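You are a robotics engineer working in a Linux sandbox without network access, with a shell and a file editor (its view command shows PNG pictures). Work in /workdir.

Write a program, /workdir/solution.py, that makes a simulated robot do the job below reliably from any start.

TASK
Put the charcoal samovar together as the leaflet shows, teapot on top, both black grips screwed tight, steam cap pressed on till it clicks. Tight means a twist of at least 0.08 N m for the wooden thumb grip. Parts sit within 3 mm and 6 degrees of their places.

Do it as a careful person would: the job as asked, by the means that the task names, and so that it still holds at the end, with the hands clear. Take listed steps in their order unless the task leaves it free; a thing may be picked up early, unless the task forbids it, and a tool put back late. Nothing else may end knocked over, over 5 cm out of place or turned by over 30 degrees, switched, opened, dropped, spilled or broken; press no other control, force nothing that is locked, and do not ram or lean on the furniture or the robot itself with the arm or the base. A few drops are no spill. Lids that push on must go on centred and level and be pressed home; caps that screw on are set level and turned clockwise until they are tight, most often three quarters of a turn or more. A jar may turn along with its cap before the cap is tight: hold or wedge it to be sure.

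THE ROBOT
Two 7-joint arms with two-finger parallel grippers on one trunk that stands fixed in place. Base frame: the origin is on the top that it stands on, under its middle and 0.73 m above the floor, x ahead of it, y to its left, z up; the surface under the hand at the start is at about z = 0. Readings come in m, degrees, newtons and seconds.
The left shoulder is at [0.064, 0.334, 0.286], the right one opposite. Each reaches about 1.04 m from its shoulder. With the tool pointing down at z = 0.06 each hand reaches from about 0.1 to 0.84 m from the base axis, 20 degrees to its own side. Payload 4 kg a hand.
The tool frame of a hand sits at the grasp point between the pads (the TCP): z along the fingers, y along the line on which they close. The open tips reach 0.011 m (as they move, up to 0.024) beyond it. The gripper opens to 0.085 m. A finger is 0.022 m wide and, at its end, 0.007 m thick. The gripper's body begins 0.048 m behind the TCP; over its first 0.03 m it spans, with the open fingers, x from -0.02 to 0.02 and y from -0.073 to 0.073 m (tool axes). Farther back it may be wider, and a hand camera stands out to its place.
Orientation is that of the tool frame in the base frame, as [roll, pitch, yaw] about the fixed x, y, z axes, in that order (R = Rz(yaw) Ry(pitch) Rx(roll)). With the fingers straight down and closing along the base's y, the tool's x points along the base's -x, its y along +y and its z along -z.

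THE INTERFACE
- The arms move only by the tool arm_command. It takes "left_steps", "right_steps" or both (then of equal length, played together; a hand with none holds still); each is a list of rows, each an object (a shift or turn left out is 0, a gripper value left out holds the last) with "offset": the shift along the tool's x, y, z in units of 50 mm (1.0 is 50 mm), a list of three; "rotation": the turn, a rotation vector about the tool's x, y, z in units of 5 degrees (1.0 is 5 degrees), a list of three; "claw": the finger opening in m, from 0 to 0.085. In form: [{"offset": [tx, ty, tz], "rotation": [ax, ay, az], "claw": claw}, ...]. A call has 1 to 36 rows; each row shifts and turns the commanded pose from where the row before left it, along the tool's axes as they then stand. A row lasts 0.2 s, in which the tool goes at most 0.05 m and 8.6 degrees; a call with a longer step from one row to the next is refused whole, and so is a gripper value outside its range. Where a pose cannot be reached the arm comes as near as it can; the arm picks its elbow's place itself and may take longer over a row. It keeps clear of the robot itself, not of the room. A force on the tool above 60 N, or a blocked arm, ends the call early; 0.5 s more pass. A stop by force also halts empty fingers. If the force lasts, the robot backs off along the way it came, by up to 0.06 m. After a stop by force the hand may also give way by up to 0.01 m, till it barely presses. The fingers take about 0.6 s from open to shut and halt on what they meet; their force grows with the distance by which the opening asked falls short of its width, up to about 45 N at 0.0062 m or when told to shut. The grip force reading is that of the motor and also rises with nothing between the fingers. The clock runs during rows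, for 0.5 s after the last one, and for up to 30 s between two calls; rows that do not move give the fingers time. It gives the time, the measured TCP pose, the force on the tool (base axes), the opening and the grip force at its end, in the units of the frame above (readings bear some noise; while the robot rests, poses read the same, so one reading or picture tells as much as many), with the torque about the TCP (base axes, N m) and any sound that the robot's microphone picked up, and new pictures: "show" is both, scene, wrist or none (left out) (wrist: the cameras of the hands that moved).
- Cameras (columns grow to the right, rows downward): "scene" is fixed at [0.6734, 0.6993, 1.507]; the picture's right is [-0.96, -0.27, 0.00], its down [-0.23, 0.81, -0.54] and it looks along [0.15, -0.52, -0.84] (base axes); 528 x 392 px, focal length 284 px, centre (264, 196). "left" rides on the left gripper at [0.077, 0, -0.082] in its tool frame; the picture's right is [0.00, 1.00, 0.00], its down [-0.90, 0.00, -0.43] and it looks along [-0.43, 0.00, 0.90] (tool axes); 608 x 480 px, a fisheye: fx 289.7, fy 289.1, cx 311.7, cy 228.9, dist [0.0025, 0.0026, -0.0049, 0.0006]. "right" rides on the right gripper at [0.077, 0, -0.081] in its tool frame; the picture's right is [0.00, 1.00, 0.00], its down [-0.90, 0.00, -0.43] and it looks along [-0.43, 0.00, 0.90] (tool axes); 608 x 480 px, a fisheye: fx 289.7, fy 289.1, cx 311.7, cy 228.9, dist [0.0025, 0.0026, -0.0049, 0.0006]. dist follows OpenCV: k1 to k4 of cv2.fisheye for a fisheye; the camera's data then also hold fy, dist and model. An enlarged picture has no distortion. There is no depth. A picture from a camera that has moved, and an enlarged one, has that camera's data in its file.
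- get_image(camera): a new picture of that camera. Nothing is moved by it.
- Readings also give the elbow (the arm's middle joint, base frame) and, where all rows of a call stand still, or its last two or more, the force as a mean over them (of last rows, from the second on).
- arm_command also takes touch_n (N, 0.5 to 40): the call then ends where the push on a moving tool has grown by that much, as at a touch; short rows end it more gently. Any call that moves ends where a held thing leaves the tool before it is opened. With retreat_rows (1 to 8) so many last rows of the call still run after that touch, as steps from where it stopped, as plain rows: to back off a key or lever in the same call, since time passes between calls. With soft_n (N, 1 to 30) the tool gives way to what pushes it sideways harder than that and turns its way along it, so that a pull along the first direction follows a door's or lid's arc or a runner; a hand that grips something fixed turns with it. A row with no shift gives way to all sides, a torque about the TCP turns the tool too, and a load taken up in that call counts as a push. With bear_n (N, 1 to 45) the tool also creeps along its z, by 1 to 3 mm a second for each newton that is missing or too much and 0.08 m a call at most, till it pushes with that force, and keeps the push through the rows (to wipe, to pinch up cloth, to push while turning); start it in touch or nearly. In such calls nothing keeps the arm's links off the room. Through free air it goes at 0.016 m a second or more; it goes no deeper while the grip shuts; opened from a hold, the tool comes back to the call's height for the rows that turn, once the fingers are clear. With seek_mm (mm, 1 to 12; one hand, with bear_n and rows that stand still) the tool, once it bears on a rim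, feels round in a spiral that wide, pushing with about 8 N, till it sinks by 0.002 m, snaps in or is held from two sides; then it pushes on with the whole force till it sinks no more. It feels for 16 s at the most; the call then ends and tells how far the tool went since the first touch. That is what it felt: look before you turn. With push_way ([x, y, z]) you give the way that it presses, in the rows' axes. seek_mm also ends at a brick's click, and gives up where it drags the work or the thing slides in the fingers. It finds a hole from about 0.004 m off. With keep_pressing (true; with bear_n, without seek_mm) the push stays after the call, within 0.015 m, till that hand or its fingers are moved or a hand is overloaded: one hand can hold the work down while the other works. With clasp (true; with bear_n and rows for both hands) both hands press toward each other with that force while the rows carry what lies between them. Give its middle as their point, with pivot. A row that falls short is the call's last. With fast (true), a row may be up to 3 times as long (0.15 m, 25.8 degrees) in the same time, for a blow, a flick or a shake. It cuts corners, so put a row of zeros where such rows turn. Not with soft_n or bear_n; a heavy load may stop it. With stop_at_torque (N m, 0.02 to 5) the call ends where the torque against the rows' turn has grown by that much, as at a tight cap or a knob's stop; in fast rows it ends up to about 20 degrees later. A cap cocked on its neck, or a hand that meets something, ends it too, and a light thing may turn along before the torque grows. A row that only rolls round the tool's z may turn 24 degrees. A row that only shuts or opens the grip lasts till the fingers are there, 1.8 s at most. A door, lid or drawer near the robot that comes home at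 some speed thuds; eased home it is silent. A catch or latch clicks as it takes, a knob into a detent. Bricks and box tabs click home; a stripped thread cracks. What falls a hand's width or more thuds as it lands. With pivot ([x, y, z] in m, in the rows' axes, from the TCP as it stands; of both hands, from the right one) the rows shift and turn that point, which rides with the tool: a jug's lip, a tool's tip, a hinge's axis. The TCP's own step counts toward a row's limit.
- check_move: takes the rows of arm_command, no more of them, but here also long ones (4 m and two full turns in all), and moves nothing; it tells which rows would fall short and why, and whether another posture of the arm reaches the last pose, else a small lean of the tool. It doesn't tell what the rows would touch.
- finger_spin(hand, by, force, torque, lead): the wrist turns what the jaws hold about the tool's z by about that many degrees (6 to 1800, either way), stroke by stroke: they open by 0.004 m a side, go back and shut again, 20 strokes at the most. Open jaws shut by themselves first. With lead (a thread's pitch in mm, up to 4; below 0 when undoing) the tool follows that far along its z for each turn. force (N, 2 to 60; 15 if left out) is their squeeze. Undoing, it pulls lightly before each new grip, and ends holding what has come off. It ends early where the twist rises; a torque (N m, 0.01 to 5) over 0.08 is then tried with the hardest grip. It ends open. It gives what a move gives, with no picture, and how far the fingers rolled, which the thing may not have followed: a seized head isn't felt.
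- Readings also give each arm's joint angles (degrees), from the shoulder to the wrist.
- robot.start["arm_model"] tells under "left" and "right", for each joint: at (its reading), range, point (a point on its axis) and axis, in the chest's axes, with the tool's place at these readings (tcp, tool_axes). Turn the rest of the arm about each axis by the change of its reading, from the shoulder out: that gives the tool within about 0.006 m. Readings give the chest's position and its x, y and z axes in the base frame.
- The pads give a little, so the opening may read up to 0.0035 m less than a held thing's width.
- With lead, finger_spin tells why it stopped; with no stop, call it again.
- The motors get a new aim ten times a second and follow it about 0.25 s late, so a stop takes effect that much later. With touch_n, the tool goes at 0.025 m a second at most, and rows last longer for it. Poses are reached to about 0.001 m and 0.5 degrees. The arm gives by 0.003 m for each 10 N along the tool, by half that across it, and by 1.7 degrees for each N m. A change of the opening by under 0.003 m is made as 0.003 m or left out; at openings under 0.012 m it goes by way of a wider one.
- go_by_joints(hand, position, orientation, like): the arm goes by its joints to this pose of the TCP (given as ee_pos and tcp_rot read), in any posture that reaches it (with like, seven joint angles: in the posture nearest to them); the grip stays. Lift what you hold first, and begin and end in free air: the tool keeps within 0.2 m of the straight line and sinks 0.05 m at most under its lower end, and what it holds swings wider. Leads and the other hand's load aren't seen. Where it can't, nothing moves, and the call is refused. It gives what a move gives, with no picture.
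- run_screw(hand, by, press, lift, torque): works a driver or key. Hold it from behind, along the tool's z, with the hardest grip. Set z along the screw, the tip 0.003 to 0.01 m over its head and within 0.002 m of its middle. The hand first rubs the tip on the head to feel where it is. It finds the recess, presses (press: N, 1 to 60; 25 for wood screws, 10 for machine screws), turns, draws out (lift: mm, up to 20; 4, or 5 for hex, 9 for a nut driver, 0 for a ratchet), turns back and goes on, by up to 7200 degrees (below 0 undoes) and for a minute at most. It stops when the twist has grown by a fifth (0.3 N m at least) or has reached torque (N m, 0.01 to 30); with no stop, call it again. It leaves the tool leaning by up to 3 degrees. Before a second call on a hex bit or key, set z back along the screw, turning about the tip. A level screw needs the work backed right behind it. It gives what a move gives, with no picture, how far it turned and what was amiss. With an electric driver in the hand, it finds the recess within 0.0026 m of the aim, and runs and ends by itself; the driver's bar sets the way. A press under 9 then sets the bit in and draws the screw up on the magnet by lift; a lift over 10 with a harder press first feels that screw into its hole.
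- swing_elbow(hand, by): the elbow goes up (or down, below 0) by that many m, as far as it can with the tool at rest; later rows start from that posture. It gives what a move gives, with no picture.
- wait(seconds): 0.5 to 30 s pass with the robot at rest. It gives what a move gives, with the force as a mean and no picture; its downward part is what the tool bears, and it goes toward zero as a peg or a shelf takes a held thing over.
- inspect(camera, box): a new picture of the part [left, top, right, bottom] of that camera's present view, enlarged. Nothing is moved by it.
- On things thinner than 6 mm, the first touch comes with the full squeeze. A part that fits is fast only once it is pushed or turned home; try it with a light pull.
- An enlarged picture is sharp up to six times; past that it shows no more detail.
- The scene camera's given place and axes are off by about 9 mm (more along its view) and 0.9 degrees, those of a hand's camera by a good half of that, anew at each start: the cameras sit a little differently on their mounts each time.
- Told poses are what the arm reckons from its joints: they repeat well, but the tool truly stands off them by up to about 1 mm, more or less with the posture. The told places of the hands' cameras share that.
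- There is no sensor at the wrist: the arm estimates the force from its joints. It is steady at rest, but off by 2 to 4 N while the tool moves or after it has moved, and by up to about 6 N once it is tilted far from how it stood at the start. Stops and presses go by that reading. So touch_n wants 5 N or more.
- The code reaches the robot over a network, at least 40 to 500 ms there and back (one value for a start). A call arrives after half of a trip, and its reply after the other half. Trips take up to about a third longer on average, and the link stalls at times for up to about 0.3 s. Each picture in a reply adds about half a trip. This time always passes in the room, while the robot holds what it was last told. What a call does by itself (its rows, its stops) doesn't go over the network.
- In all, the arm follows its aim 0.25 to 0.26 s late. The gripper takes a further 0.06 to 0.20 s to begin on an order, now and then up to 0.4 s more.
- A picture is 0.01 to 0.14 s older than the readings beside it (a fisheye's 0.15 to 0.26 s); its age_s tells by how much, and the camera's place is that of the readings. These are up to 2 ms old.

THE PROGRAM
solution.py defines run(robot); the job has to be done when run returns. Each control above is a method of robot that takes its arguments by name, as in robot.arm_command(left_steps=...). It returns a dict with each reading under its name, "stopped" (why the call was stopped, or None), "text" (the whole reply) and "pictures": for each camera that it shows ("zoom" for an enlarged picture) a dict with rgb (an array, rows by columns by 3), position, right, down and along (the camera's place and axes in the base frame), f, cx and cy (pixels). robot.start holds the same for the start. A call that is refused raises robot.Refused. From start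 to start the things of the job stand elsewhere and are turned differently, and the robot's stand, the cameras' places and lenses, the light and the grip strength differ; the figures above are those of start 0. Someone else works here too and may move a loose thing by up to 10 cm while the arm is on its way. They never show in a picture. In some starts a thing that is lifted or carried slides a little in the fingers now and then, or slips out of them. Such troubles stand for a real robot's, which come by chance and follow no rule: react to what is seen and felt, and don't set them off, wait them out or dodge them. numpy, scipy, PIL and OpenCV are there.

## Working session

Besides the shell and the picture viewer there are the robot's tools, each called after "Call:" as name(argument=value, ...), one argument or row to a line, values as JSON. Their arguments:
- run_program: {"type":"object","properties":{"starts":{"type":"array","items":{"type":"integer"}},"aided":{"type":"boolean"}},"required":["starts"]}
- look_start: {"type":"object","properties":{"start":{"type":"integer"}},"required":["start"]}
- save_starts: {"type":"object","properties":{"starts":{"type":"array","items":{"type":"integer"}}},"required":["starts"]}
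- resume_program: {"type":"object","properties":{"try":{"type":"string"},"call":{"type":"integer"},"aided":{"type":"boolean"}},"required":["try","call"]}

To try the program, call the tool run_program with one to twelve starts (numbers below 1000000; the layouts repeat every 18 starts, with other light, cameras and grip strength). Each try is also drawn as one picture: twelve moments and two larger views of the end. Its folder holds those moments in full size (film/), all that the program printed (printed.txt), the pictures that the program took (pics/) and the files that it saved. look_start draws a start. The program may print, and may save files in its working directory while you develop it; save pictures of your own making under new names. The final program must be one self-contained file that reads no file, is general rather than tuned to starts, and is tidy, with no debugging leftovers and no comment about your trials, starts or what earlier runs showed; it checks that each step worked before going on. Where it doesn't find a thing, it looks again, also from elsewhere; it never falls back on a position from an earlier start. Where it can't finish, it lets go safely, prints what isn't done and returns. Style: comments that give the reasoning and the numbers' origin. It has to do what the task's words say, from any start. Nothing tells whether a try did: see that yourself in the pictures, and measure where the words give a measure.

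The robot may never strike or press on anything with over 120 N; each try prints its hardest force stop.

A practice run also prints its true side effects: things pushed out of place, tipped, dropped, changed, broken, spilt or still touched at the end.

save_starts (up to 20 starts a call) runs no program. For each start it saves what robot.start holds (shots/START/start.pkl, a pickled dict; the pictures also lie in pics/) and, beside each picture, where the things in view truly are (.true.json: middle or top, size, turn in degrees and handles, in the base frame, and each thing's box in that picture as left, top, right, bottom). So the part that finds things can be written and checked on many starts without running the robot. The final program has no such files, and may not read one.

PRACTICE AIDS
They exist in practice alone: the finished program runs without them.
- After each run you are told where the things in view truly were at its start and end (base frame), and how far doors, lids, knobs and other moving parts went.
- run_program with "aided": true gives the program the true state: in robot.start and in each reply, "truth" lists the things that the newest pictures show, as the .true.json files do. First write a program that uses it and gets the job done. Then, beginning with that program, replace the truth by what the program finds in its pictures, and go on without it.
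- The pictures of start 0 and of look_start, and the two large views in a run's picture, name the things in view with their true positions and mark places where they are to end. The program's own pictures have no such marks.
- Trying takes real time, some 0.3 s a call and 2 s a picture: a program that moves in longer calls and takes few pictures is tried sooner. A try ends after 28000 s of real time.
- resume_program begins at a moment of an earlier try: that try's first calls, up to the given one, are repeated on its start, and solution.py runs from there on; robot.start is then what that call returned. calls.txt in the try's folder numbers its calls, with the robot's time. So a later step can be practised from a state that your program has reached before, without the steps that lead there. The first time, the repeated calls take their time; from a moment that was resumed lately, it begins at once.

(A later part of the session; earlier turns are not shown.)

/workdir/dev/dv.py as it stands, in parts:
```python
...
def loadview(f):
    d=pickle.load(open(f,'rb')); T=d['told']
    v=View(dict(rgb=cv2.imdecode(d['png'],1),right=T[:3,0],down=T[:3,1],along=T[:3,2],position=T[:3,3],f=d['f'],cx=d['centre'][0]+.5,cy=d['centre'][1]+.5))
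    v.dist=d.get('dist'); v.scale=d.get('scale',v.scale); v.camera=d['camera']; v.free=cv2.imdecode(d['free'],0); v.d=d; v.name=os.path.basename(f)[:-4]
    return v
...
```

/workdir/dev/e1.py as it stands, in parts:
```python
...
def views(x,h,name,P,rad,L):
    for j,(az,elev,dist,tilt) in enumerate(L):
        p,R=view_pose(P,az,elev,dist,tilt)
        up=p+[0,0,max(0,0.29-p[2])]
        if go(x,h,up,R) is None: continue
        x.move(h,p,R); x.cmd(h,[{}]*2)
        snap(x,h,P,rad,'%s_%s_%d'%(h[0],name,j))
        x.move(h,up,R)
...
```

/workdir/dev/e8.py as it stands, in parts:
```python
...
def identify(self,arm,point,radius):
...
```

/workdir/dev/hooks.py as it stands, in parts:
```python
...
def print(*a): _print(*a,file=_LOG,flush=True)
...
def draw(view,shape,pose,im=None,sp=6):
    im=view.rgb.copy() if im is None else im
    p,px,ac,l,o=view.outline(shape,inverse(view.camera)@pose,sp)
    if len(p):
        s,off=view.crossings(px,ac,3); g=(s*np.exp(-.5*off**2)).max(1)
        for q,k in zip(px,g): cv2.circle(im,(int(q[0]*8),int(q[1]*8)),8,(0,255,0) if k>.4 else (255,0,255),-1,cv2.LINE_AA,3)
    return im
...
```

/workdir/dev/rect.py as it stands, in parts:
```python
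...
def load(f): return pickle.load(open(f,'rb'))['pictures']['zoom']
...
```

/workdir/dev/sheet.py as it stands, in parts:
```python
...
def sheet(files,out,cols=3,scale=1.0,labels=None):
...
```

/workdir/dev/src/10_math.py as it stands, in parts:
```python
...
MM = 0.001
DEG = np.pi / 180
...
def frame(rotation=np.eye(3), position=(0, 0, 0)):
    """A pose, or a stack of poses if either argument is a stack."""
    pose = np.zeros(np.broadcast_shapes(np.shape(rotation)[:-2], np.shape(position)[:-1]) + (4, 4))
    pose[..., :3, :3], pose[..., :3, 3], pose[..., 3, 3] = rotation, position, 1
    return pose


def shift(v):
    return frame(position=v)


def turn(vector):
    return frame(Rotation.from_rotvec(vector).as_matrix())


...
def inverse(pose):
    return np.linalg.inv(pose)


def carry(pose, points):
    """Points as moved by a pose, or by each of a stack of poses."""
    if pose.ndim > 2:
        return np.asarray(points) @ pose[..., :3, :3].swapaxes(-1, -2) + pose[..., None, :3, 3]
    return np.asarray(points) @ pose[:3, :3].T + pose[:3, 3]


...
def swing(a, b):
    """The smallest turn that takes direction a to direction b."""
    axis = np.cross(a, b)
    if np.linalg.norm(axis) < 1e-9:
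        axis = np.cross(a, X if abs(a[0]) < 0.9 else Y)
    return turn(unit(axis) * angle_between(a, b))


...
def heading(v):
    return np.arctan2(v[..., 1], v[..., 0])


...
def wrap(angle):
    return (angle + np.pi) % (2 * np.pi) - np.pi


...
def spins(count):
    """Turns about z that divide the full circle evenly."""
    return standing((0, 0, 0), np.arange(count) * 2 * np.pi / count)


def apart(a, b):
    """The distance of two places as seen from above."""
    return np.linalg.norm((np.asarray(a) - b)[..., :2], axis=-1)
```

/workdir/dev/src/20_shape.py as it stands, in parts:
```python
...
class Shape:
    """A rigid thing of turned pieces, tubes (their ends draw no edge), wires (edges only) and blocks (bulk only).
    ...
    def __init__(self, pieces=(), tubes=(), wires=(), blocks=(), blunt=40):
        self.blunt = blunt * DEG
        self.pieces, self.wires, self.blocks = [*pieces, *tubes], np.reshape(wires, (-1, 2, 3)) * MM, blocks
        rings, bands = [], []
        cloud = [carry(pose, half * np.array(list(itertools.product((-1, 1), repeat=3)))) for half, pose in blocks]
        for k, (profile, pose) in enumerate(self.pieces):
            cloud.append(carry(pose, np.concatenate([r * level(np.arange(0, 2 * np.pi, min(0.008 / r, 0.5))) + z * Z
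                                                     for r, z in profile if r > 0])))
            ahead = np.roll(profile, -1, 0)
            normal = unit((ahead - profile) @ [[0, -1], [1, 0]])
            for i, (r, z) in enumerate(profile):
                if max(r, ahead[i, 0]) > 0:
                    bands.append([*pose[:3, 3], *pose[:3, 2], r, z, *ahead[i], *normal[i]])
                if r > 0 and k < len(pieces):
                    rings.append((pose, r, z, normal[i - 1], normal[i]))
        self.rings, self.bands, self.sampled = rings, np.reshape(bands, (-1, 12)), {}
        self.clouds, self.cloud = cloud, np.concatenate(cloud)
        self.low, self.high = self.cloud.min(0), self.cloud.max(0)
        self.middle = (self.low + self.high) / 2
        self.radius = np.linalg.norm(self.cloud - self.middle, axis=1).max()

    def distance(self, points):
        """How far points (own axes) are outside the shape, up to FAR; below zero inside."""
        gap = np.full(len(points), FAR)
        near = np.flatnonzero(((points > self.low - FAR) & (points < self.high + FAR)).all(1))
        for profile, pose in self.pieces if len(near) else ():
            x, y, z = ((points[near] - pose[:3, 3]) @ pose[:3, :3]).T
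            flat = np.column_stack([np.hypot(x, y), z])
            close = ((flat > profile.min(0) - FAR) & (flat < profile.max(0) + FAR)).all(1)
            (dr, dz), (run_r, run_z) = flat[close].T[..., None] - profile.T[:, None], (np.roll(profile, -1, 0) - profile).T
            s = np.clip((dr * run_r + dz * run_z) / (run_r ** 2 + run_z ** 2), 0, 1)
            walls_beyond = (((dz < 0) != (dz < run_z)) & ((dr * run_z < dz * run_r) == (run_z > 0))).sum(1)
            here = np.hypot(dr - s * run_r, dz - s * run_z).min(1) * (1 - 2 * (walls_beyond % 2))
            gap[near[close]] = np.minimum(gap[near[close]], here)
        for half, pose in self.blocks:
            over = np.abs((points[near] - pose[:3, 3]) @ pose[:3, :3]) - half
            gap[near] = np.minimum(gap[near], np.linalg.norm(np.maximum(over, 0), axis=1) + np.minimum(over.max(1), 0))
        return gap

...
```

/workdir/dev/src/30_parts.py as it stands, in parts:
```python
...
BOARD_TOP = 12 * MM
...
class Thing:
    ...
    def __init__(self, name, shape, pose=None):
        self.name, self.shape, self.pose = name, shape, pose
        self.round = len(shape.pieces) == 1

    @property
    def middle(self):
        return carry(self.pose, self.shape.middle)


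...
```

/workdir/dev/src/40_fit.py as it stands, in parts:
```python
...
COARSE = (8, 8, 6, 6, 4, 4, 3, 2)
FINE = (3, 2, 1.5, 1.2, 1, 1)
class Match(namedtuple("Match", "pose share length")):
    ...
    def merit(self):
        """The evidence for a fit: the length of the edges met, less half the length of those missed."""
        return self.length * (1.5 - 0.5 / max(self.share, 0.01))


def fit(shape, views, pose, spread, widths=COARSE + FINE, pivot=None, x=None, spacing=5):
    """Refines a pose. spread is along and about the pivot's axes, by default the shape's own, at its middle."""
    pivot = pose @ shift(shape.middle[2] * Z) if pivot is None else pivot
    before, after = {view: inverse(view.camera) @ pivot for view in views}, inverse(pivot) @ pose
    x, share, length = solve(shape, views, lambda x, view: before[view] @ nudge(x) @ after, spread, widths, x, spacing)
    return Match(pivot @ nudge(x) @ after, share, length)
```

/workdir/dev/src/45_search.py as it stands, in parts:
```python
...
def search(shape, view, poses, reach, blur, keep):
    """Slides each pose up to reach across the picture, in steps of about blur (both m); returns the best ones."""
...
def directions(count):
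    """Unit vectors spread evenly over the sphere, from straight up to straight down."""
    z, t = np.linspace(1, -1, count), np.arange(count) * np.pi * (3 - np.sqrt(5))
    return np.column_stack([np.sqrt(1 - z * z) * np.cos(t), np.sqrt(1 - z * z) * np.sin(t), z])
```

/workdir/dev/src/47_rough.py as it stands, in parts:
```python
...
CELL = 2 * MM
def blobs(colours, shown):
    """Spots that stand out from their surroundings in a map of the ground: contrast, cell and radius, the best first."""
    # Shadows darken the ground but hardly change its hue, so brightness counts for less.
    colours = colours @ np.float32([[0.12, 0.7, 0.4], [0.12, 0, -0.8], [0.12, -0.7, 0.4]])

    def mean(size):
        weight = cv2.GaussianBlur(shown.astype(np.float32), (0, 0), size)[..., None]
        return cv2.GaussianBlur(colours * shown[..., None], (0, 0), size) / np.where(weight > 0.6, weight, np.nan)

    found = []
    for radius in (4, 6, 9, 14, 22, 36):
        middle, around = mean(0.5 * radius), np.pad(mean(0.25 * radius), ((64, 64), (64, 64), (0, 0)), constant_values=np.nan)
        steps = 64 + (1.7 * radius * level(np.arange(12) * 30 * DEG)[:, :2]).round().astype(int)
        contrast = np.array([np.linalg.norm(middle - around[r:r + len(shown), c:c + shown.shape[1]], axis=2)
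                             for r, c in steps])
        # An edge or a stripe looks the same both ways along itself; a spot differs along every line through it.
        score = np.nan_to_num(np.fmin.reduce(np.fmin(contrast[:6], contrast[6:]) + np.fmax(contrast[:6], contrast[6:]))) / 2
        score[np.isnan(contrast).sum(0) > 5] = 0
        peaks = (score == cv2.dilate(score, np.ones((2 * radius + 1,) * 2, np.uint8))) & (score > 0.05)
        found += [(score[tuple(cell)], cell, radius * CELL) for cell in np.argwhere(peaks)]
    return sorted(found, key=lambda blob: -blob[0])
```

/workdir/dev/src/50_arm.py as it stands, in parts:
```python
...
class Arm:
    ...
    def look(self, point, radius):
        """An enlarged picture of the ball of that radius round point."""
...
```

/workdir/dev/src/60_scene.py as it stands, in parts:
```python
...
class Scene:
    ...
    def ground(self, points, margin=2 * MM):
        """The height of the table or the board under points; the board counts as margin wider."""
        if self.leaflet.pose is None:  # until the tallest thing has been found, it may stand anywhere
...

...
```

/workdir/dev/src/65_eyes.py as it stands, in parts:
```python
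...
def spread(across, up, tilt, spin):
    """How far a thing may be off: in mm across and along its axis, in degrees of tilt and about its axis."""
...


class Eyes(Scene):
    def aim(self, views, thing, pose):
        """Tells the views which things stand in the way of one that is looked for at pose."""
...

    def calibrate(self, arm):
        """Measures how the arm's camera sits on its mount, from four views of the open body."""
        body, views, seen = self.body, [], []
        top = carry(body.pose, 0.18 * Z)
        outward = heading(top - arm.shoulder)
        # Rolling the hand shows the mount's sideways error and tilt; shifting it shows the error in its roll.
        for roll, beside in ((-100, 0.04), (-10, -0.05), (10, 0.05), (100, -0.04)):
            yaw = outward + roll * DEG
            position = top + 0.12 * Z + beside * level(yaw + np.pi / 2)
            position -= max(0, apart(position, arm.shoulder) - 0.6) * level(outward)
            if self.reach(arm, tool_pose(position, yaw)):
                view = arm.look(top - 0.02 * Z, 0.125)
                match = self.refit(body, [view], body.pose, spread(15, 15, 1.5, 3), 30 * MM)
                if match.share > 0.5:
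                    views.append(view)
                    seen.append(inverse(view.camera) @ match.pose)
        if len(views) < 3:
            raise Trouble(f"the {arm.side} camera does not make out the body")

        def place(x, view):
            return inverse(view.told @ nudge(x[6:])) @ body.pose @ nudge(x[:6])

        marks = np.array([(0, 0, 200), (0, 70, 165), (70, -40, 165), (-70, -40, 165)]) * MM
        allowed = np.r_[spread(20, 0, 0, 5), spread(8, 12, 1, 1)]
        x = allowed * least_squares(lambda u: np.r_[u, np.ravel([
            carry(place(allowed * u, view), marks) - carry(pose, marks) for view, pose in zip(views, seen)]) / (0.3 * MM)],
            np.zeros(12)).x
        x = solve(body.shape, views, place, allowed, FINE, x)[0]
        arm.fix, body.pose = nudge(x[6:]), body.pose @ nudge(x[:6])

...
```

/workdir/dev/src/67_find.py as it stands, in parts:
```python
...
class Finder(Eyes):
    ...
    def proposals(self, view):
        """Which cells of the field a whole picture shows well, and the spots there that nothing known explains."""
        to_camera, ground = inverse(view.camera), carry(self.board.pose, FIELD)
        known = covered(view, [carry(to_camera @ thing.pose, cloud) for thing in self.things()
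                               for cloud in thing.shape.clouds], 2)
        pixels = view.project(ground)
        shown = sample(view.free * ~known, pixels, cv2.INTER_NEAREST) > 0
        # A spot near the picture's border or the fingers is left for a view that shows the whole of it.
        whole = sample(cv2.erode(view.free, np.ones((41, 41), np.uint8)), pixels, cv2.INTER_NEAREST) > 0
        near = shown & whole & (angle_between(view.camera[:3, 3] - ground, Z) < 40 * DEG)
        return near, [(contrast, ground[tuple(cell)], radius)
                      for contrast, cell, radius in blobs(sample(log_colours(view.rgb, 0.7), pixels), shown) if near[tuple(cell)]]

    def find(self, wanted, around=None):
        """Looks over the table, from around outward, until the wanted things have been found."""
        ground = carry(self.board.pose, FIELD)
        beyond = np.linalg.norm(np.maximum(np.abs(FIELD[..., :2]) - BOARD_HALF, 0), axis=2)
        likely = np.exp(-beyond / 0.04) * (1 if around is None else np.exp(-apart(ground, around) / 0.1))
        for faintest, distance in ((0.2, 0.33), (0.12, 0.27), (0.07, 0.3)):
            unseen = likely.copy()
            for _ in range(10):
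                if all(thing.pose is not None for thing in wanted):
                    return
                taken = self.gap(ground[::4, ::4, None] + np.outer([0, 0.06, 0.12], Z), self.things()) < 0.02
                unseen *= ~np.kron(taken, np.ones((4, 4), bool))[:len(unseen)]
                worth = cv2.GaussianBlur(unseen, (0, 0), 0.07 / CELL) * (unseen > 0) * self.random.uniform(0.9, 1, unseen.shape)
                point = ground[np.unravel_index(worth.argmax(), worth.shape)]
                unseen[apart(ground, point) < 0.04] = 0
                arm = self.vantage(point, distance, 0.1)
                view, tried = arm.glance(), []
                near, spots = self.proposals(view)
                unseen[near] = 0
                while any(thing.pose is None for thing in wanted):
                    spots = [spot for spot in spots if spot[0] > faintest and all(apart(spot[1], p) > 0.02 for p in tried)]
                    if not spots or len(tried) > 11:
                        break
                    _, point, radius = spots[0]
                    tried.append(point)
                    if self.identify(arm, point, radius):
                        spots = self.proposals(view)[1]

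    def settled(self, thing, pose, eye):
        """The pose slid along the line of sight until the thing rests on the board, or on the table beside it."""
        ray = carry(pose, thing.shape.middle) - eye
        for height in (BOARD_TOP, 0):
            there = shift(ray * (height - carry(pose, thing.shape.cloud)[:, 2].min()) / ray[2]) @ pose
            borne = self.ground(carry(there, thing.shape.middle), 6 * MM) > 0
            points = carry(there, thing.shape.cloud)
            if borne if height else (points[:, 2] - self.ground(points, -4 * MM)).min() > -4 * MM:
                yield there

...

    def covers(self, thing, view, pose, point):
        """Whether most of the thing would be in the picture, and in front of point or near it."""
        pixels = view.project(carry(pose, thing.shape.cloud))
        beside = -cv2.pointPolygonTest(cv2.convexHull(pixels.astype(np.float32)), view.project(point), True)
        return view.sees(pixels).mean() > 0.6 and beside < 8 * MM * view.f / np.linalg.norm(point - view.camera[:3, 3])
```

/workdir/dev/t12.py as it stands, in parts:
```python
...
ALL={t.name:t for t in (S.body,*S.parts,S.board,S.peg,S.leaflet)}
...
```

```bash
cd /workdir && cat dev/t12.py dev/t13.py dev/t15.py dev/t16.py dev/dv.py dev/t4.py; ls runs/017* | head -80
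```

```text
exec(open('dev/dv.py').read())
class R: pass
r=R(); r.start=pickle.load(open('shots/0/start.pkl','rb')); S=Finder(r)
ALL={t.name:t for t in (S.body,*S.parts,S.board,S.peg,S.leaflet)}
def setup(v):
    for t in ALL.values(): t.pose=None
    for n,p in v.d['things']:
        if n in ALL: ALL[n].pose=p
def label(v):
    for t in sorted(v.d['truth'],key=lambda t:apart(t['centre'],v.d['point'])):
        n='left thumb grip' if 'grip' in t['name'] else t['name']
        if n in ALL and ALL[n] in S.parts and apart(t['centre'],v.d['point'])<ALL[n].shape.radius and not any(p.pose is not None and apart(p.middle,t['centre'])<.01 for p in S.parts): return ALL[n],t
    return None,None
if __name__=='__main__' and len(sys.argv)>1:
  out=[]
  for f in sys.argv[2:]:
    v=loadview(f); setup(v); th,t=label(v); res=[]; t0=time.time()
    for c in [p for p in S.parts if p.name!='right thumb grip']+[S.peg]:
        old=c.pose; c.pose=None if th is c or old is None else old
        for up in (True,False):
            if not up and (c.shape.radius>.05 or c is S.peg): continue
            g=S.guesses(c,v,v.d['point'],up)
            g=[m for m in g if S.covers(c,v,m.pose,v.d['point'])]
            if g:
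                m=max(g,key=lambda m:m.merit); m=S.rest_fit(c,[v],m.pose,FINE); res.append((c.name,up,tuple(m)))
        c.pose=old
    res.sort(key=lambda r:-Match(*r[2]).merit); out.append((f,th and th.name,t,res,v.f/np.linalg.norm(v.camera[:3,3]-v.d['point'])))
    print(f[9:-9],th and (th.name[-7:],t['tilt']),' | '.join('%s%s %.2f %.0f%s'%(n[-7:],'' if up else '~%.0f'%(np.arccos(m[0][2,2])/DEG),m[1],Match(*m).merit,' e%.0f'%(1e3*np.linalg.norm(carry(m[0],th.shape.middle)-t['centre'])) if th and n==th.name else '') for n,up,m in res[:3]),'%.0fs'%(time.time()-t0),flush=True)
  pickle.dump(out,open(sys.argv[1],'wb'))
exec(open('dev/t12.py').read().split("if __name__")[0])
res={o[0]:o for f in glob.glob('viz/id_*.pkl') for o in pickle.load(open(f,'rb'))}
ims=[];L=[]
for key in sys.argv[1:]:
    f=[k for k in res if key in k][0]; v=loadview(f); n,up,m=res[f][3][0]
    im=draw(v,ALL[n].shape,m[0],sp=7); cv2.circle(im,v.project(v.d['point']).astype(int),6,(255,0,0),2); ims.append(im); L.append(key+' '+n)
sheet(ims,'viz/s.png',3 if len(ims)<10 else 4,.7 if len(ims)<10 else .55,L)
exec(open('dev/t12.py').read().split("if __name__")[0])
R=[o for f in ('viz/id_a.pkl','viz/id_b.pkl') for o in pickle.load(open(f,'rb'))]
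from collections import defaultdict
good=defaultdict(list)
for f,name,t,res,sc in R:
    n,up,m=res[0] if res else (None,0,(np.eye(4),0,0))
    line=f[9:-9]+' %s: '%(name and (name[-7:],t['tilt']),)+' | '.join('%s%s %.2f %.0f'%(n[-7:],'' if up else '~%.0f'%(np.arccos(m[0][2,2])/DEG),m[1],Match(*m).merit) for n,up,m in res[:3])
    if name:
        ok=n==name and abs(np.arccos(m[0][2,2])/DEG-t['tilt'])<9 and np.linalg.norm(carry(m[0],ALL[n].shape.middle)-t['centre'])<.008
        if ok: good[name].append(m[1])
        else: print('BAD ',line)
    elif n=='peg': good['peg'].append(m[1])
    elif m[1]>.42: print('NONE',line)
for k,v in good.items(): print(k,np.round(sorted(v),2))
exec(open('dev/t12.py').read().split("if __name__")[0])
v=loadview('runs/017_start1/027_spot.pkl'); setup(v); g,t=label(v); print(v.grain, v.d['point'],t['centre'])
ways=np.array([swing(Z,a) for a in directions(110)[1:]]); poses=shift(v.d['point'])@ways@shift(-g.shape.middle)
F=search(g.shape,v,poses,.03,.002,14)
for k,P in enumerate(F):
    print(k,np.round(P[:3,2],2),np.round(v.project(carry(P,g.shape.middle))-v.project(np.array(t['centre']))),[round(S.rest_fit(g,[v],Q,(8,6,4,3,2,1.5),9).share,2) for Q in S.settled(g,P,v.camera[:3,3])], round(S.rest_fit(g,[v],P).share,2))
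import pickle,sys,glob,json,time,os
sys.path.insert(0,'/workdir/dev')
from sheet import sheet
for _f in sorted(glob.glob('/workdir/dev/src/*.py')): exec(compile(open(_f).read(),_f,'exec'))
np.set_printoptions(precision=4, suppress=True, linewidth=200)
def loadpic(f): return pickle.load(open(f,'rb'))['pictures']['zoom']
def draw(view,shape,pose,im=None,sp=5,col=None):
    im=view.rgb.copy() if im is None else im
    p,px,ac,l,o=view.outline(shape,inverse(view.camera)@pose,sp)
    if len(p):
        s,off=view.crossings(px,ac,3); g=(s*np.exp(-.5*off**2)).max(1)
        for q,k in zip(px,g): cv2.circle(im,(int(q[0]*8),int(q[1]*8)),8,col or ((0,255,0) if k>.4 else (255,0,255)),-1,cv2.LINE_AA,3)
    return im
def pp(T): return '%s ax %s yaw %.1f'%(np.round(T[:3,3]*1e3,2),np.round(T[:3,2],3),heading(T[:3,0])/DEG)
def tri(obs):
    A=np.zeros((3,3));b=np.zeros(3)
    for v,u in obs:
        d=unit(v.camera[:3,:3]@np.r_[(np.array(u)-v.centre)/v.f,1]); M=np.eye(3)-np.outer(d,d); A+=M; b+=M@v.camera[:3,3]
    return np.linalg.solve(A,b)
def loadview(f):
    d=pickle.load(open(f,'rb')); T=d['told']
    v=View(dict(rgb=cv2.imdecode(d['png'],1),right=T[:3,0],down=T[:3,1],along=T[:3,2],position=T[:3,3],f=d['f'],cx=d['centre'][0]+.5,cy=d['centre'][1]+.5))
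    v.dist=d.get('dist'); v.scale=d.get('scale',v.scale); v.camera=d['camera']; v.free=cv2.imdecode(d['free'],0); v.d=d; v.name=os.path.basename(f)[:-4]
    return v
def LV(run,n): return loadview(glob.glob('/workdir/runs/%03d_*/%03d_*.pkl'%(run,n))[0])
def fishview(pic,fix=np.eye(4)):
    v=View(pic,fix); hide_hand(v,OPEN); return v
def truth(n): return json.load(open('/workdir/shots/%d/pics/000_scene.true.json'%(n%18)))['things']
exec(open('/workdir/dev/truthscene.py').read())
exec(open('dev/dv.py').read()); exec(open('dev/truthscene.py').read())
class R: pass
for n in map(int,sys.argv[1:]):
    r=R(); r.start=pickle.load(open('shots/%d/start.pkl'%n,'rb')); t0=time.time()
    S=Planner(r); seed(S,json.load(open(glob.glob('shots/%d/pics/*scene.true.json'%n)[0]))['things'])
    for a in S.arms: a.pose=a.home
    print('start',n,'%.1f'%(time.time()-t0))
    for p in S.parts:
        for k in range(4):
            t0=time.time()
            try: pl=S.plan(p)
            except Trouble as e: print('  ',p.name,e); break
            a=pl.arm; T=p.pose@pl.grasp; tip=carry(pl.grasp,[0,0,tip_reach(pl.width)])*1e3
            a.pose=a.home; a.opening=OPEN; r1=next(S.route(a,raised(T,HOVER)),None)
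            a.pose=raised(T,HOVER); a.load=p; a.held=inverse(pl.grasp); a.opening=pl.width
            c,G=S.placing(a,p,pl.grasp,pl.width,pl.target)
            r2=next(S.route(a,raised(G,pl.target.entry+.015)),None)
            print('   %-18s %-5s cost %.2f w %.0f lean %3.0f->%3.0f tip %s roll %4.0f->%4.0f %s routes %d%d %.1fs'%(p.name,a.side,pl.cost,pl.width*1e3,lean_of(T)/DEG,lean_of(G)/DEG,np.round(tip,0),a.posture(T)[3]/DEG,a.posture(G)[3]/DEG,'seat' if pl.target.is_seat else 'REST %s'%np.round(G[:2,3],2),r1 is not None,r2 is not None,time.time()-t0))
            p.pose=raised(G@a.held,-pl.target.drop); a.load=None; a.pose=a.home
            if pl.target.is_seat: break
        p.pose=p.seats()[0]
runs/017_start1:
001_glance_left.jpg
001_glance_left.pkl
002_glance_right.jpg
002_glance_right.pkl
003_glance_left.jpg
003_glance_left.pkl
004_glance_right.jpg
004_glance_right.pkl
005_samovar_body.jpg
005_samovar_body.pkl
006_samovar_body.jpg
006_samovar_body.pkl
007_samovar_body.jpg
007_samovar_body.pkl
008_samovar_body.jpg
008_samovar_body.pkl
009_glance_left.jpg
009_glance_left.pkl
010_samovar_body.jpg
010_samovar_body.pkl
011_samovar_body.jpg
011_samovar_body.pkl
012_samovar_body.jpg
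012_samovar_body.pkl
013_samovar_body.jpg
013_samovar_body.pkl
014_glance_right.jpg
014_glance_right.pkl
015_glance_right.jpg
015_glance_right.pkl
016_glance_right.jpg
016_glance_right.pkl
017_glance_right.jpg
017_glance_right.pkl
018_spot.jpg
018_spot.pkl
019_spot.jpg
019_spot.pkl
020_spot.jpg
020_spot.pkl
021_spot.jpg
021_spot.pkl
022_spot.jpg
022_spot.pkl
023_spot.jpg
023_spot.pkl
024_glance_left.jpg
024_glance_left.pkl
025_spot.jpg
025_spot.pkl
026_spot.jpg
026_spot.pkl
027_spot.jpg
027_spot.pkl
028_glance_left.jpg
028_glance_left.pkl
029_glance_right.jpg
029_glance_right.pkl
030_spot.jpg
030_spot.pkl
031_spot.jpg
031_spot.pkl
032_spot.jpg
032_spot.pkl
033_spot.jpg
033_spot.pkl
034_glance_right.jpg
034_glance_right.pkl
035_spot.jpg
035_spot.pkl
036_second_leaf_infuser.jpg
036_second_leaf_infuser.pkl
037_second_leaf_infuser.jpg
037_second_leaf_infuser.pkl
calls.txt
film
film.png
log.txt
pics
```

```bash
cd /workdir && export OMP_NUM_THREADS=1 && ls -d runs/016* runs/017* && ls viz/id_* && cat > /tmp/q.py <<'E'
exec(open('dev/t12.py').read().split("if __name__")[0])
R=[o for f in ('viz/id_a.pkl','viz/id_b.pkl') for o in pickle.load(open(f,'rb'))]
ims=[];L=[]
for f,name,t,res,sc in R:
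    if name in('ring cover','brewing teapot'):
        n,up,m=res[0]
        print(f,name,n,'%.2f'%m[1],'yaw err %.0f'%(wrap(heading(m[0][:3,0])-t['yaw']*DEG)/DEG))
        if len(ims)<12 and abs(wrap(heading(m[0][:3,0])-t['yaw']*DEG))>.1:
            v=loadview(f); ims.append(draw(v,ALL[n].shape,m[0],sp=7)); L.append(f[9:])
sheet(ims,'viz/s.png',4,.6,L)
E
python /tmp/q.py
```

```text
runs/016_start2
runs/016_start3
runs/017_start1
runs/017_start10
runs/017_start12
runs/017_start13
runs/017_start17
runs/017_start4
runs/017_start5
runs/017_start8
runs/017_start9
viz/id_a.pkl
viz/id_a.txt
viz/id_b.pkl
viz/id_b.txt
runs/016_start2/018_spot.pkl ring cover ring cover 0.81 yaw err -1
runs/016_start2/023_spot.pkl brewing teapot brewing teapot 0.78 yaw err -0
runs/016_start3/018_spot.pkl ring cover ring cover 0.72 yaw err 116
runs/016_start3/025_spot.pkl brewing teapot brewing teapot 0.70 yaw err 180
runs/017_start1/018_spot.pkl ring cover ring cover 0.67 yaw err 76
runs/017_start1/026_spot.pkl brewing teapot brewing teapot 0.75 yaw err 0
runs/017_start10/018_spot.pkl ring cover ring cover 0.77 yaw err -4
runs/017_start10/027_spot.pkl brewing teapot brewing teapot 0.71 yaw err 0
runs/017_start12/020_spot.pkl brewing teapot steam cap 0.26 yaw err -136
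runs/017_start12/022_spot.pkl ring cover ring cover 0.79 yaw err 0
runs/017_start13/019_spot.pkl ring cover ring cover 0.73 yaw err -115
runs/017_start13/025_spot.pkl brewing teapot brewing teapot 0.68 yaw err 173
runs/017_start17/018_spot.pkl ring cover ring cover 0.82 yaw err 0
runs/017_start17/027_spot.pkl brewing teapot brewing teapot 0.78 yaw err 0
runs/017_start4/019_spot.pkl brewing teapot brewing teapot 0.76 yaw err -1
runs/017_start4/021_spot.pkl ring cover ring cover 0.74 yaw err 84
runs/017_start5/019_spot.pkl brewing teapot teapot cover 0.47 yaw err -72
runs/017_start5/022_spot.pkl ring cover ring cover 0.81 yaw err -0
runs/017_start8/018_spot.pkl ring cover ring cover 0.84 yaw err -0
runs/017_start8/027_spot.pkl brewing teapot brewing teapot 0.72 yaw err -0
runs/017_start9/019_spot.pkl brewing teapot brewing teapot 0.69 yaw err 179
runs/017_start9/022_spot.pkl ring cover ring cover 0.77 yaw err -0
```

View /workdir/viz/s.png

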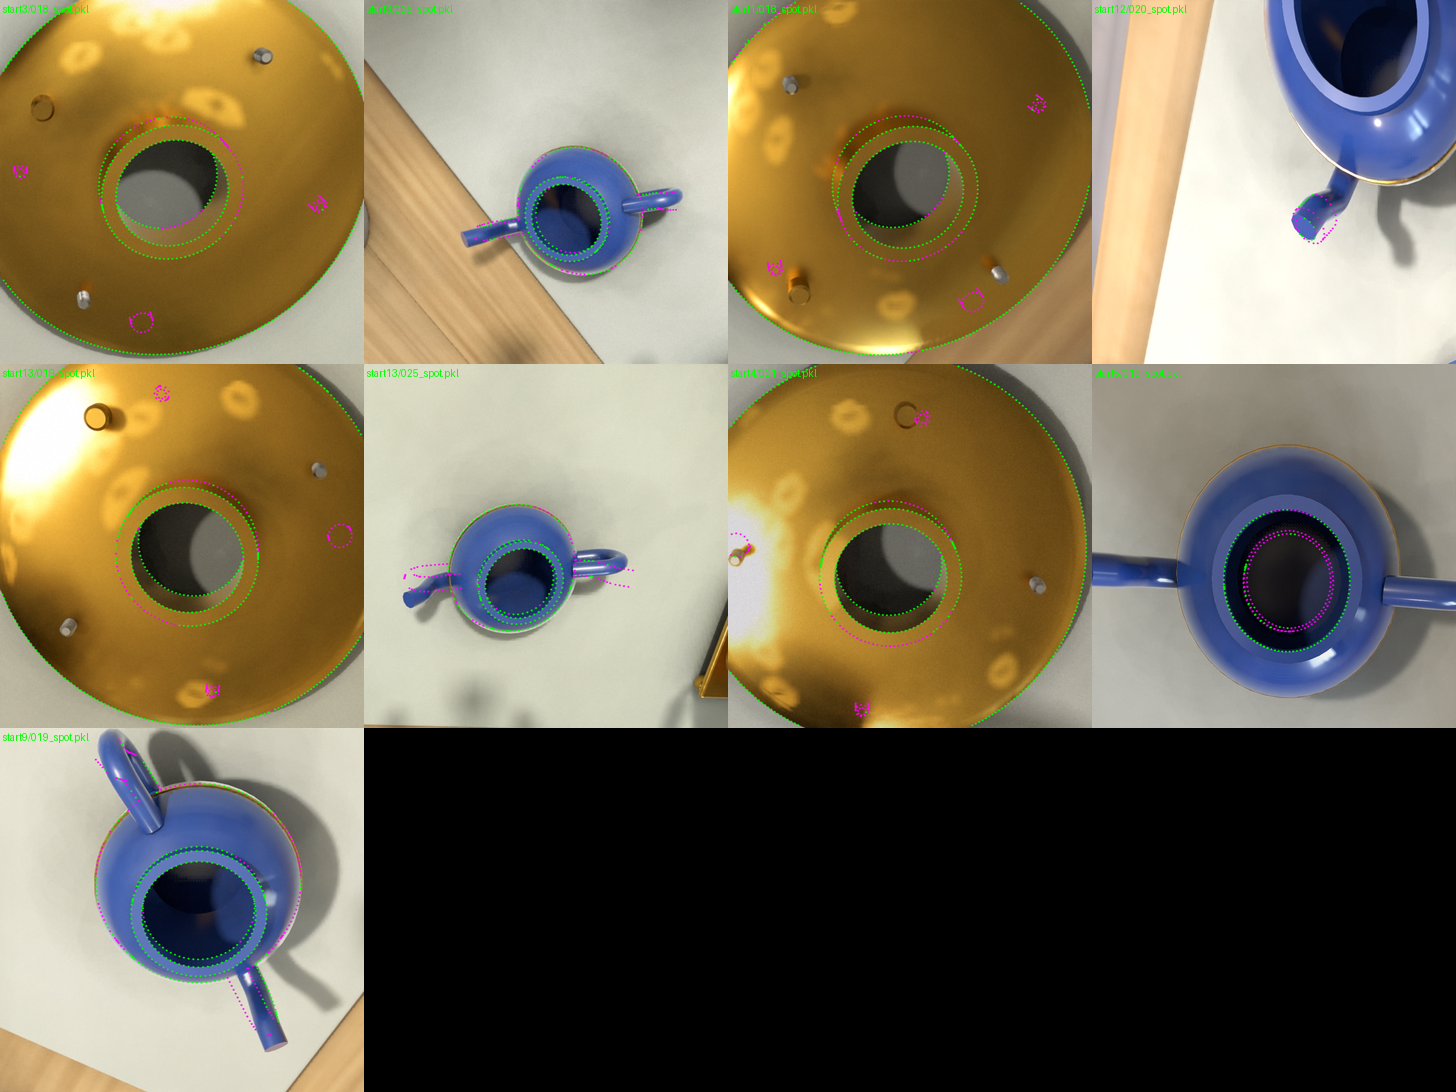

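```bash
cd /workdir && export OMP_NUM_THREADS=1 && python - <<'E'
import re
p='dev/src/20_shape.py'; s=open(p).read()
s=s.replace("""        self.blunt = blunt * DEG
""","""        self.blunt, self.edged = blunt * DEG, len(pieces)
""")
s=s.replace('''    def distance(self, points):
''','''    def split(self):
        """The shape as two: the round core on its axis, and the details that stick out of that and show its turn."""
        on_axis = [not pose[:2, 2:].any() for _, pose in self.pieces]
        groups = [[[piece for k, piece in enumerate(self.pieces) if on_axis[k] == core and (k < self.edged) == edged]
                   for edged in (True, False)] for core in (True, False)]
        return [Shape(*group, blunt=self.blunt / DEG) for group in groups]

    def distance(self, points):
''')
open(p,'w').write(s)

p='dev/src/65_eyes.py'; s=open(p).read()
s=s.replace('''    def calibrate(self, arm):
''','''    def spun(self, thing, views, pose):
        """The pose turned about its axis to where the thing's details fit best, whatever its turn was before."""
        core, details = thing.shape.split()
        self.aim(views, thing, pose)
        for view in views:
            view.blockers.append((core, inverse(view.camera) @ pose))
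        # Steps of 2 degrees bring a detail 55 mm off the axis to within 1 mm of its place.
        turns = [heading((inverse(pose) @ guess)[:3, 0])
                 for guess in search(details, views[-1], pose @ spins(180), 1.2 * MM, 1.2 * MM, 12)]
        matches = [fit(details, views, pose @ turn(Z * angle), spread(0.5, 0.5, 0, 3), (4, 3, 2, 1.5, 1)) for angle in turns]
        self.aim(views, thing, pose)
        best = max(matches, key=lambda match: match.merit, default=Match(pose, 0, 0))
        return pose @ turn(Z * heading((inverse(pose) @ best.pose)[:3, 0]))

    def calibrate(self, arm):
''')
open(p,'w').write(s)

p='dev/src/67_find.py'; s=open(p).read()
i=s.index('    def settled(self')
s=s[:i]+'''    def identify(self, arm, point):
        """Looks closely at a spot, for the two large parts first. Returns whether a missing thing was found there."""
        for large, radius in ((True, 0.13), (False, 0.07)):
            missing = [thing for thing in (*self.parts, self.peg) if thing.pose is None and thing.large == large]
            if missing:
                view = arm.look(point, radius)
                match, thing = max(((self.recognise(thing, view, point), thing) for thing in missing),
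                                   key=lambda pair: pair[0].merit * pair[0].sure)
                if match.sure:
                    thing.pose, thing.views = match.pose, [view]
                    return True
        return False

    def recognise(self, thing, view, point):
        """The best fit of a thing that rests on the ground and covers point: standing, upside down, or anyhow."""
        shape, eye = thing.shape, view.camera[:3, 3]
        scale = view.f / np.linalg.norm(point - eye)
        blur = np.clip(shape.radius / 18, 1 * MM, 3 * MM)
        widths = np.geomspace(max(0.1 * shape.radius * scale, 4), 1.5, 7)
        if thing.large:
            groups = [([Z], 36, 3), (directions(80)[1:6], 12, 3)]  # these can only be picked up when nearly upright
        else:
            groups = [([Z], 36, 3), ([-Z], 12, 1), (directions(200 if thing.round else 110)[1:-1], 10, 14)]
        self.aim([view], thing, shift(point - shape.middle))
        finalists = [Match(None, 0, 0)]
        for axes, count, keep in groups:
            turns = spins(1) if thing.round else spins(count)[:count // len(thing.turns)]
            ways = (np.array([swing(Z, axis) for axis in axes])[:, None] @ turns).reshape(-1, 4, 4)
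            found = search(shape, view, shift(point) @ ways @ shift(-shape.middle), 0.8 * shape.radius + 6 * MM, blur, keep)
            if len(axes) == 1:
                found = [frame((swing(pose[:3, 2], axes[0]) @ pose)[:3, :3], pose[:3, 3]) for pose in found]
            rough = [self.rest_fit(thing, [view], there, widths, 9) for pose in found for there in self.settled(thing, pose, eye)]
            rough = [match for match in rough if self.covers(thing, view, match.pose, point)]
            if rough:
                pose = max(rough, key=lambda match: match.merit).pose
                match = self.rest_fit(thing, [view], pose, FINE)
                if thing.large and match.share > 0.4:
                    match = self.rest_fit(thing, [view], self.spun(thing, [view], match.pose), FINE)
                finalists.append(match)
        # A fit that may tilt always does a little better than a flat one, so it has to do clearly better.
        return max(finalists, key=lambda match: match.merit * (1 if match.pose is None or is_flat(match.pose) else 0.88))

    def settled(self, thing, pose, eye):
        """The pose slid along the line of sight until the thing rests on the board, or on the table beside it."""
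        ray = carry(pose, thing.shape.middle) - eye
        for height in (BOARD_TOP, 0):
            there = shift(ray * (height - carry(pose, thing.shape.cloud)[:, 2].min()) / ray[2]) @ pose
            borne = self.ground(carry(there, thing.shape.middle), 4 * MM) > 0
            points = carry(there, thing.shape.cloud)
            if borne if height else (points[:, 2] - self.ground(points, -4 * MM)).min() > -4 * MM:
                yield there

    def rest_fit(self, thing, views, pose, widths=COARSE + FINE, spacing=5):
        """Fits a thing that rests on the ground: one that stands flat has a known height and no tilt."""
        allowed = spread(4, 0.3, 0, 0 if thing.round else 8) if is_flat(pose) else spread(4, 2, 8, 8)
        return fit(thing.shape, views, pose, allowed, widths, shift(carry(pose, thing.shape.middle[2] * Z)), spacing=spacing)

'''+s[s.index('    def covers(self'):]
s=s.replace("""                    _, point, radius = spots[0]
                    tried.append(point)
                    if self.identify(arm, point, radius):""","""                    tried.append(spots[0][1])
                    if self.identify(arm, tried[-1]):""")
s=s.replace("""        return near, [(contrast, ground[tuple(cell)], radius)
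                      for contrast, cell, radius in blobs(""","""        return near, [(contrast, ground[tuple(cell)])
                      for contrast, cell in blobs(""")
s=s.replace("np.ones((41, 41), np.uint8)","np.ones((51, 51), np.uint8)")
open(p,'w').write(s)

p='dev/src/47_rough.py'; s=open(p).read()
s=s.replace("found += [(score[tuple(cell)], cell, radius * CELL) for","found += [(score[tuple(cell)], cell) for").replace("contrast, cell and radius, the best first","their contrast and cell, the best first")
open(p,'w').write(s)

p='dev/src/10_math.py'; s=open(p).read()
s=s.replace('''def apart(a, b):''','''def is_flat(pose):
    return abs(pose[2, 2]) > np.cos(0.1 * DEG)


def apart(a, b):''')
open(p,'w').write(s)

p='dev/src/40_fit.py'; s=open(p).read()
s=s.replace('''        return self.length * (1.5 - 0.5 / max(self.share, 0.01))
''','''        return self.length * (1.5 - 0.5 / max(self.share, 0.01))

    @property
    def sure(self):
        """The right shape meets 0.6 to 0.95 of its edges; a wrong one, under 0.55 or only a short stretch."""
        return self.share > 0.55 and self.merit > 150
''')
open(p,'w').write(s)

p='dev/src/30_parts.py'; s=open(p).read()
s=s.replace('''        self.round = len(shape.pieces) == 1
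''','''        self.round, self.large = len(shape.pieces) == 1, shape.radius > 50 * MM
        self.turns = spins(1)  # the turns about its axis in which it is as good as in any other
        self.views = []  # enlarged pictures of it where it is now
''')
open(p,'w').write(s)
E
cat > dev/t12.py <<'E'
exec(open('dev/dv.py').read())
class R: pass
r=R(); r.start=pickle.load(open('shots/0/start.pkl','rb')); S=Finder(r)
ALL={t.name:t for t in (S.body,*S.parts,S.board,S.peg,S.leaflet)}
def setup(v):
    for t in ALL.values(): t.pose=None
    for n,p in v.d['things']:
        if n in ALL: ALL[n].pose=p
def label(v):
    for t in sorted(v.d['truth'],key=lambda t:apart(t['centre'],v.d['point'])):
        n='left thumb grip' if 'grip' in t['name'] else t['name']
        if n in ALL and ALL[n] in S.parts and apart(t['centre'],v.d['point'])<ALL[n].shape.radius and not any(p.pose is not None and apart(p.middle,t['centre'])<.01 for p in S.parts): return ALL[n],t
    return None,None
if __name__=='__main__' and len(sys.argv)>1:
  out=[]
  for f in sys.argv[2:]:
    v=loadview(f); setup(v); th,t=label(v); res=[]; t0=time.time()
    for c in [p for p in S.parts if p.name!='right thumb grip']+[S.peg]:
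        old=c.pose; c.pose=None if th is c or old is None else old
        m=S.recognise(c,v,v.d['point'])
        if m.pose is not None: res.append((c.name,is_flat(m.pose) and m.pose[2,2]>0,tuple(m)))
        c.pose=old
    res.sort(key=lambda r:-Match(*r[2]).merit); out.append((f,th and th.name,t,res,v.f/np.linalg.norm(v.camera[:3,3]-v.d['point'])))
    print(f[9:-9],th and (th.name[-7:],t['tilt']),' | '.join('%s%s %.2f %.0f%s'%(n[-7:],'' if up else '~%.0f'%(np.arccos(m[0][2,2])/DEG),m[1],Match(*m).merit,' e%.0f'%(1e3*np.linalg.norm(carry(m[0],th.shape.middle)-t['centre'])) if th and n==th.name else '') for n,up,m in res[:3]),'%.0fs'%(time.time()-t0),flush=True)
  pickle.dump(out,open(sys.argv[1],'wb'))
E
ls runs/01[67]*/*_spot.pkl | wc -l
(python dev/t12.py viz/id_a.pkl $(ls runs/01[67]*/*_spot.pkl | awk 'NR%2==0') > viz/id_a.txt 2>&1 &
python dev/t12.py viz/id_b.pkl $(ls runs/01[67]*/*_spot.pkl | awk 'NR%2==1') > viz/id_b.txt 2>&1 &) ; sleep 100; head -5 viz/id_a.txt viz/id_b.txt
```

```text
188
==> viz/id_a.txt <==
start2/019 (' damper', 0)  damper 0.75 442 e1 | peg~142 0.56 87 | mb grip~147 0.44 65 7s
start2/021 ('mb grip', 0) mb grip 0.75 448 e1 | peg~155 0.54 117 | eam cap~152 0.34 6 7s
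start2/024 ('t crown', 0) t crown 0.66 883 e1 | t cover~9 0.42 90 | infuser~136 0.36 51 7s
start2/026 ('infuser', 0) infuser 0.71 1027 e1 |  damper~62 0.42 180 9s
start2/029 ('tap key', 0) tap key 0.62 403 e1 7s

==> viz/id_b.txt <==
Traceback (most recent call last):
  File "/workdir/dev/t12.py", line 20, in <module>
    m=S.recognise(c,v,v.d['point'])
  File "/workdir/dev/src/67_find.py", line 134, in recognise
    match = self.rest_fit(thing, [view], self.spun(thing, [view], match.pose), FINE)
```

```bash
cd /workdir; cat viz/id_b.txt | tail -15; tail -5 viz/id_a.txt; pgrep -af t12.py
```

```text
  File "/workdir/dev/t12.py", line 20, in <module>
    m=S.recognise(c,v,v.d['point'])
  File "/workdir/dev/src/67_find.py", line 134, in recognise
    match = self.rest_fit(thing, [view], self.spun(thing, [view], match.pose), FINE)
                                         ~~~~~~~~~^^^^^^^^^^^^^^^^^^^^^^^^^^^
  File "/workdir/dev/src/65_eyes.py", line 37, in spun
    core, details = thing.shape.split()
                    ~~~~~~~~~~~~~~~~~^^
  File "/workdir/dev/src/20_shape.py", line 58, in split
    return [Shape(*group, blunt=self.blunt / DEG) for group in groups]
            ~~~~~^^^^^^^^^^^^^^^^^^^^^^^^^^^^^^^^
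  File "/workdir/dev/src/20_shape.py", line 48, in __init__
    self.clouds, self.cloud = cloud, np.concatenate(cloud)
                                     ~~~~~~~~~~~~~~^^^^^^^
ValueError: need at least one array to concatenate
            ~~~~~^^^^^^^^^^^^^^^^^^^^^^^^^^^^^^^^
  File "/workdir/dev/src/20_shape.py", line 48, in __init__
    self.clouds, self.cloud = cloud, np.concatenate(cloud)
                                     ~~~~~~~~~~~~~~^^^^^^^
ValueError: need at least one array to concatenate
```

```bash
cd /workdir && export OMP_NUM_THREADS=1 && sed -i 's/on_axis = \[not pose\[:2, 2:\].any() for _, pose in self.pieces\]/on_axis = [np.abs(pose[:2, 2:]).max() < 1e-4 for _, pose in self.pieces]/' dev/src/20_shape.py && (python dev/t12.py viz/id_a.pkl $(ls runs/01[67]*/*_spot.pkl | awk 'NR%2==0') > viz/id_a.txt 2>&1 &
python dev/t12.py viz/id_b.pkl $(ls runs/01[67]*/*_spot.pkl | awk 'NR%2==1') > viz/id_b.txt 2>&1 &) ; sleep 45; head -5 viz/id_a.txt viz/id_b.txt
```

```text
==> viz/id_a.txt <==
start2/019 (' damper', 0)  damper 0.75 442 e1 | peg~142 0.56 87 | mb grip~147 0.44 65 6s
start2/021 ('mb grip', 0) mb grip 0.75 448 e1 | peg~155 0.54 117 | eam cap~152 0.34 6 6s
start2/024 ('t crown', 0) t crown 0.66 883 e1 | t cover~9 0.42 90 | infuser~136 0.36 51 6s
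start2/026 ('infuser', 0) infuser 0.71 1027 e1 |  damper~62 0.42 180 7s
start2/029 ('tap key', 0) tap key 0.62 403 e1 6s

==> viz/id_b.txt <==
start2/018 ('g cover', 0) g cover 0.81 2485 e1 | infuser~150 0.37 110 | t cover~140 0.36 66 7s
start2/020 None peg~180 0.86 345 | mb grip~16 0.59 191 | eam cap~26 0.47 92 6s
start2/023 (' teapot', 0)  teapot 0.75 2044 e2 | t cover~1 0.52 290 | peg~88 0.38 28 7s
start2/025 ('t cover', 32)  6s
start2/027 None t crown~51 0.43 45 4s
```

```bash
cd /workdir && grep -n "def screw" -A22 dev/e6.py dev/e5.py | cut -c1-260 | head -50; grep -n -i "spin\|rolled\|opening\|twist" runs/013*/printed.txt runs/014*/printed.txt | cut -c1-330 | head -40
```

```text
dev/e6.py:4:def screw(J,arm,part,own):
dev/e6.py-5-    robot=J.robot
dev/e6.py-6-    arm.load=None; part.pose=arm.pose@arm.held
dev/e6.py-7-    home=carry(standing(part.host.pose[:3,3],heading(J.body.pose[:3,0])),part.seat[:3,3]); P=np.r_[home[:2],arm.pose[2,3]]
dev/e6.py-8-    print(' ecc',(arm.pose[:2,3]-P[:2])*1e3, 'held',arm.held[:3,3]*1e3)
dev/e6.py-9-    bearing=heading(P-arm.shoulder); roll=(heading(J.body.pose[:3,0])-bearing+15*DEG)%np.pi-15*DEG
dev/e6.py-10-    start=tool_pose(P,bearing+roll); stroke=min(180,roll/DEG+160); print(' roll',roll/DEG,'stroke',stroke)
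dev/e6.py-11-    arm.fingers(.031)
dev/e6.py-12-    total=0
dev/e6.py-13-    for k in range(10):
dev/e6.py-14-        arm.slide(start); y=yawof(J,arm,part)
dev/e6.py-15-        if own:
dev/e6.py-16-            arm.fingers(0); f0=ft(arm); n=int(stroke/10)
dev/e6.py-17-            st=arm.command([{'rotation':[0,0,2]}]*n,stop_at_torque=0.06); a=wrap(bearing+roll-lean_and_yaw(arm.pose)[1]-np.pi/2)/DEG+90; total+=a
dev/e6.py-18-            print(' stroke',k,'cover yaw before %.1f'%y,'turned %.0f total %.0f'%(a,total),f0,ft(arm),arm.reply['time'])
dev/e6.py-19-            arm.fingers(.031)
dev/e6.py-20-            if st: break
dev/e6.py-21-        else:
dev/e6.py-22-            r=robot.finger_spin(hand=arm.side,by=290,force=20,torque=0.12,lead=0.8); arm.note(r)
dev/e6.py-23-            print(' spin',k,'cover yaw before %.1f'%y,delta(start,arm.pose),r['time'])
dev/e6.py-24-            if k==0: print(r['text'])
dev/e6.py-25-            if r['stopped']: break
dev/e6.py-26-    for tq in ((0.15,) if own else (0.2,0.3,0.45,0.7)):
runs/013_start11/printed.txt:13:  opening 49.9
runs/013_start11/printed.txt:22:  opening 22.7
runs/013_start11/printed.txt:29:  opening 22.7
runs/013_start11/printed.txt:40:    t 178.7 right STOP  ['fingers rolled: 90.0', 'strokes: 2'] F [0.1, 0.5, 0.5] op 0.0347
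runs/013_start11/printed.txt:47:left_opening: 0.0851
runs/013_start11/printed.txt:59:  opening 22.7
runs/013_start11/printed.txt:67:    t 238.7 right STOP  ['fingers rolled: 290.0', 'strokes: 2'] F [1.1, 1.4, -0.2] op 0.0344
runs/013_start11/printed.txt:68: spin 0 cover yaw before 0.0 [-0.6 -0.7  0.4] [  0.2  -0.3 -70. ] 238.7
runs/013_start11/printed.txt:75:left_opening: 0.0851
runs/013_start11/printed.txt:84:right_opening: 0.0344
runs/013_start11/printed.txt:90:fingers rolled: 290.0
runs/013_start11/printed.txt:94:    t 276.5 right STOP  ['fingers rolled: 290.0', 'strokes: 3'] F [0.2, 0.8, -0.7] op 0.0339
runs/013_start11/printed.txt:95: spin 1 cover yaw before 0.0 [ 0.7 14.2  4.3] [   0.2   -0.4 -104.5] 276.5
runs/013_start11/printed.txt:97:    t 299.1 right STOP  ['fingers rolled: 290.0', 'strokes: 2'] F [1.3, 0.6, -0.5] op 0.0344
runs/013_start11/printed.txt:98: spin 2 cover yaw before 0.0 [ 0.5 -2.3  0. ] [ -0.3  -0.1 -70.1] 299.1
runs/013_start11/printed.txt:101:    t 344.2 right STOP the twist at the wrist rose to the torque asked for ['fingers rolled: 252.0', 'strokes: 4'] F [0.5, 1.6, 0.3] op 0.0344
runs/013_start11/printed.txt:102: spin 3 cover yaw before 1.2 [0.  4.7 8.2] [  -0.    -0.  -172.7] 344.2
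runs/013_start11/printed.txt:104:    t 363.1 right STOP the twist at the wrist rose to the torque asked for ['fingers rolled: 18.0', 'strokes: 2'] F [0.8, 1.2, -0.1] op 0.0344
runs/013_start11/printed.txt:111:left_opening: 0.0851
runs/013_start11/printed.txt:116:    t 374.6 right STOP  ['fingers rolled: 90.0', 'strokes: 2'] F [-0.1, 1.5, -0.5] op 0.0344
runs/013_start11/printed.txt:123:left_opening: 0.0851
runs/013_start11/printed.txt:128:    t 388.1 right STOP  ['fingers rolled: 90.0', 'strokes: 2'] F [0.7, 0.6, 0.1] op 0.0344
runs/013_start11/printed.txt:135:left_opening: 0.0851
runs/013_start11/printed.txt:140:    t 400.2 right STOP  ['fingers rolled: 90.0', 'strokes: 2'] F [1.8, 1.2, 0.3] op 0.0344
runs/013_start11/printed.txt:147:left_opening: 0.0851
runs/013_start11/printed.txt:159:  opening 16.0
runs/013_start11/printed.txt:177:  opening 14.1
runs/013_start11/printed.txt:186:  opening 57.9
runs/013_start11/printed.txt:195:  opening 9.9
runs/014_start11/printed.txt:75:  opening 14.1
runs/014_start11/printed.txt:84:  opening 57.9
runs/014_start11/printed.txt:93:  opening 9.9
runs/014_start11/printed.txt:104:  opening 50.9
runs/014_start11/printed.txt:112:  opening 14.1
```

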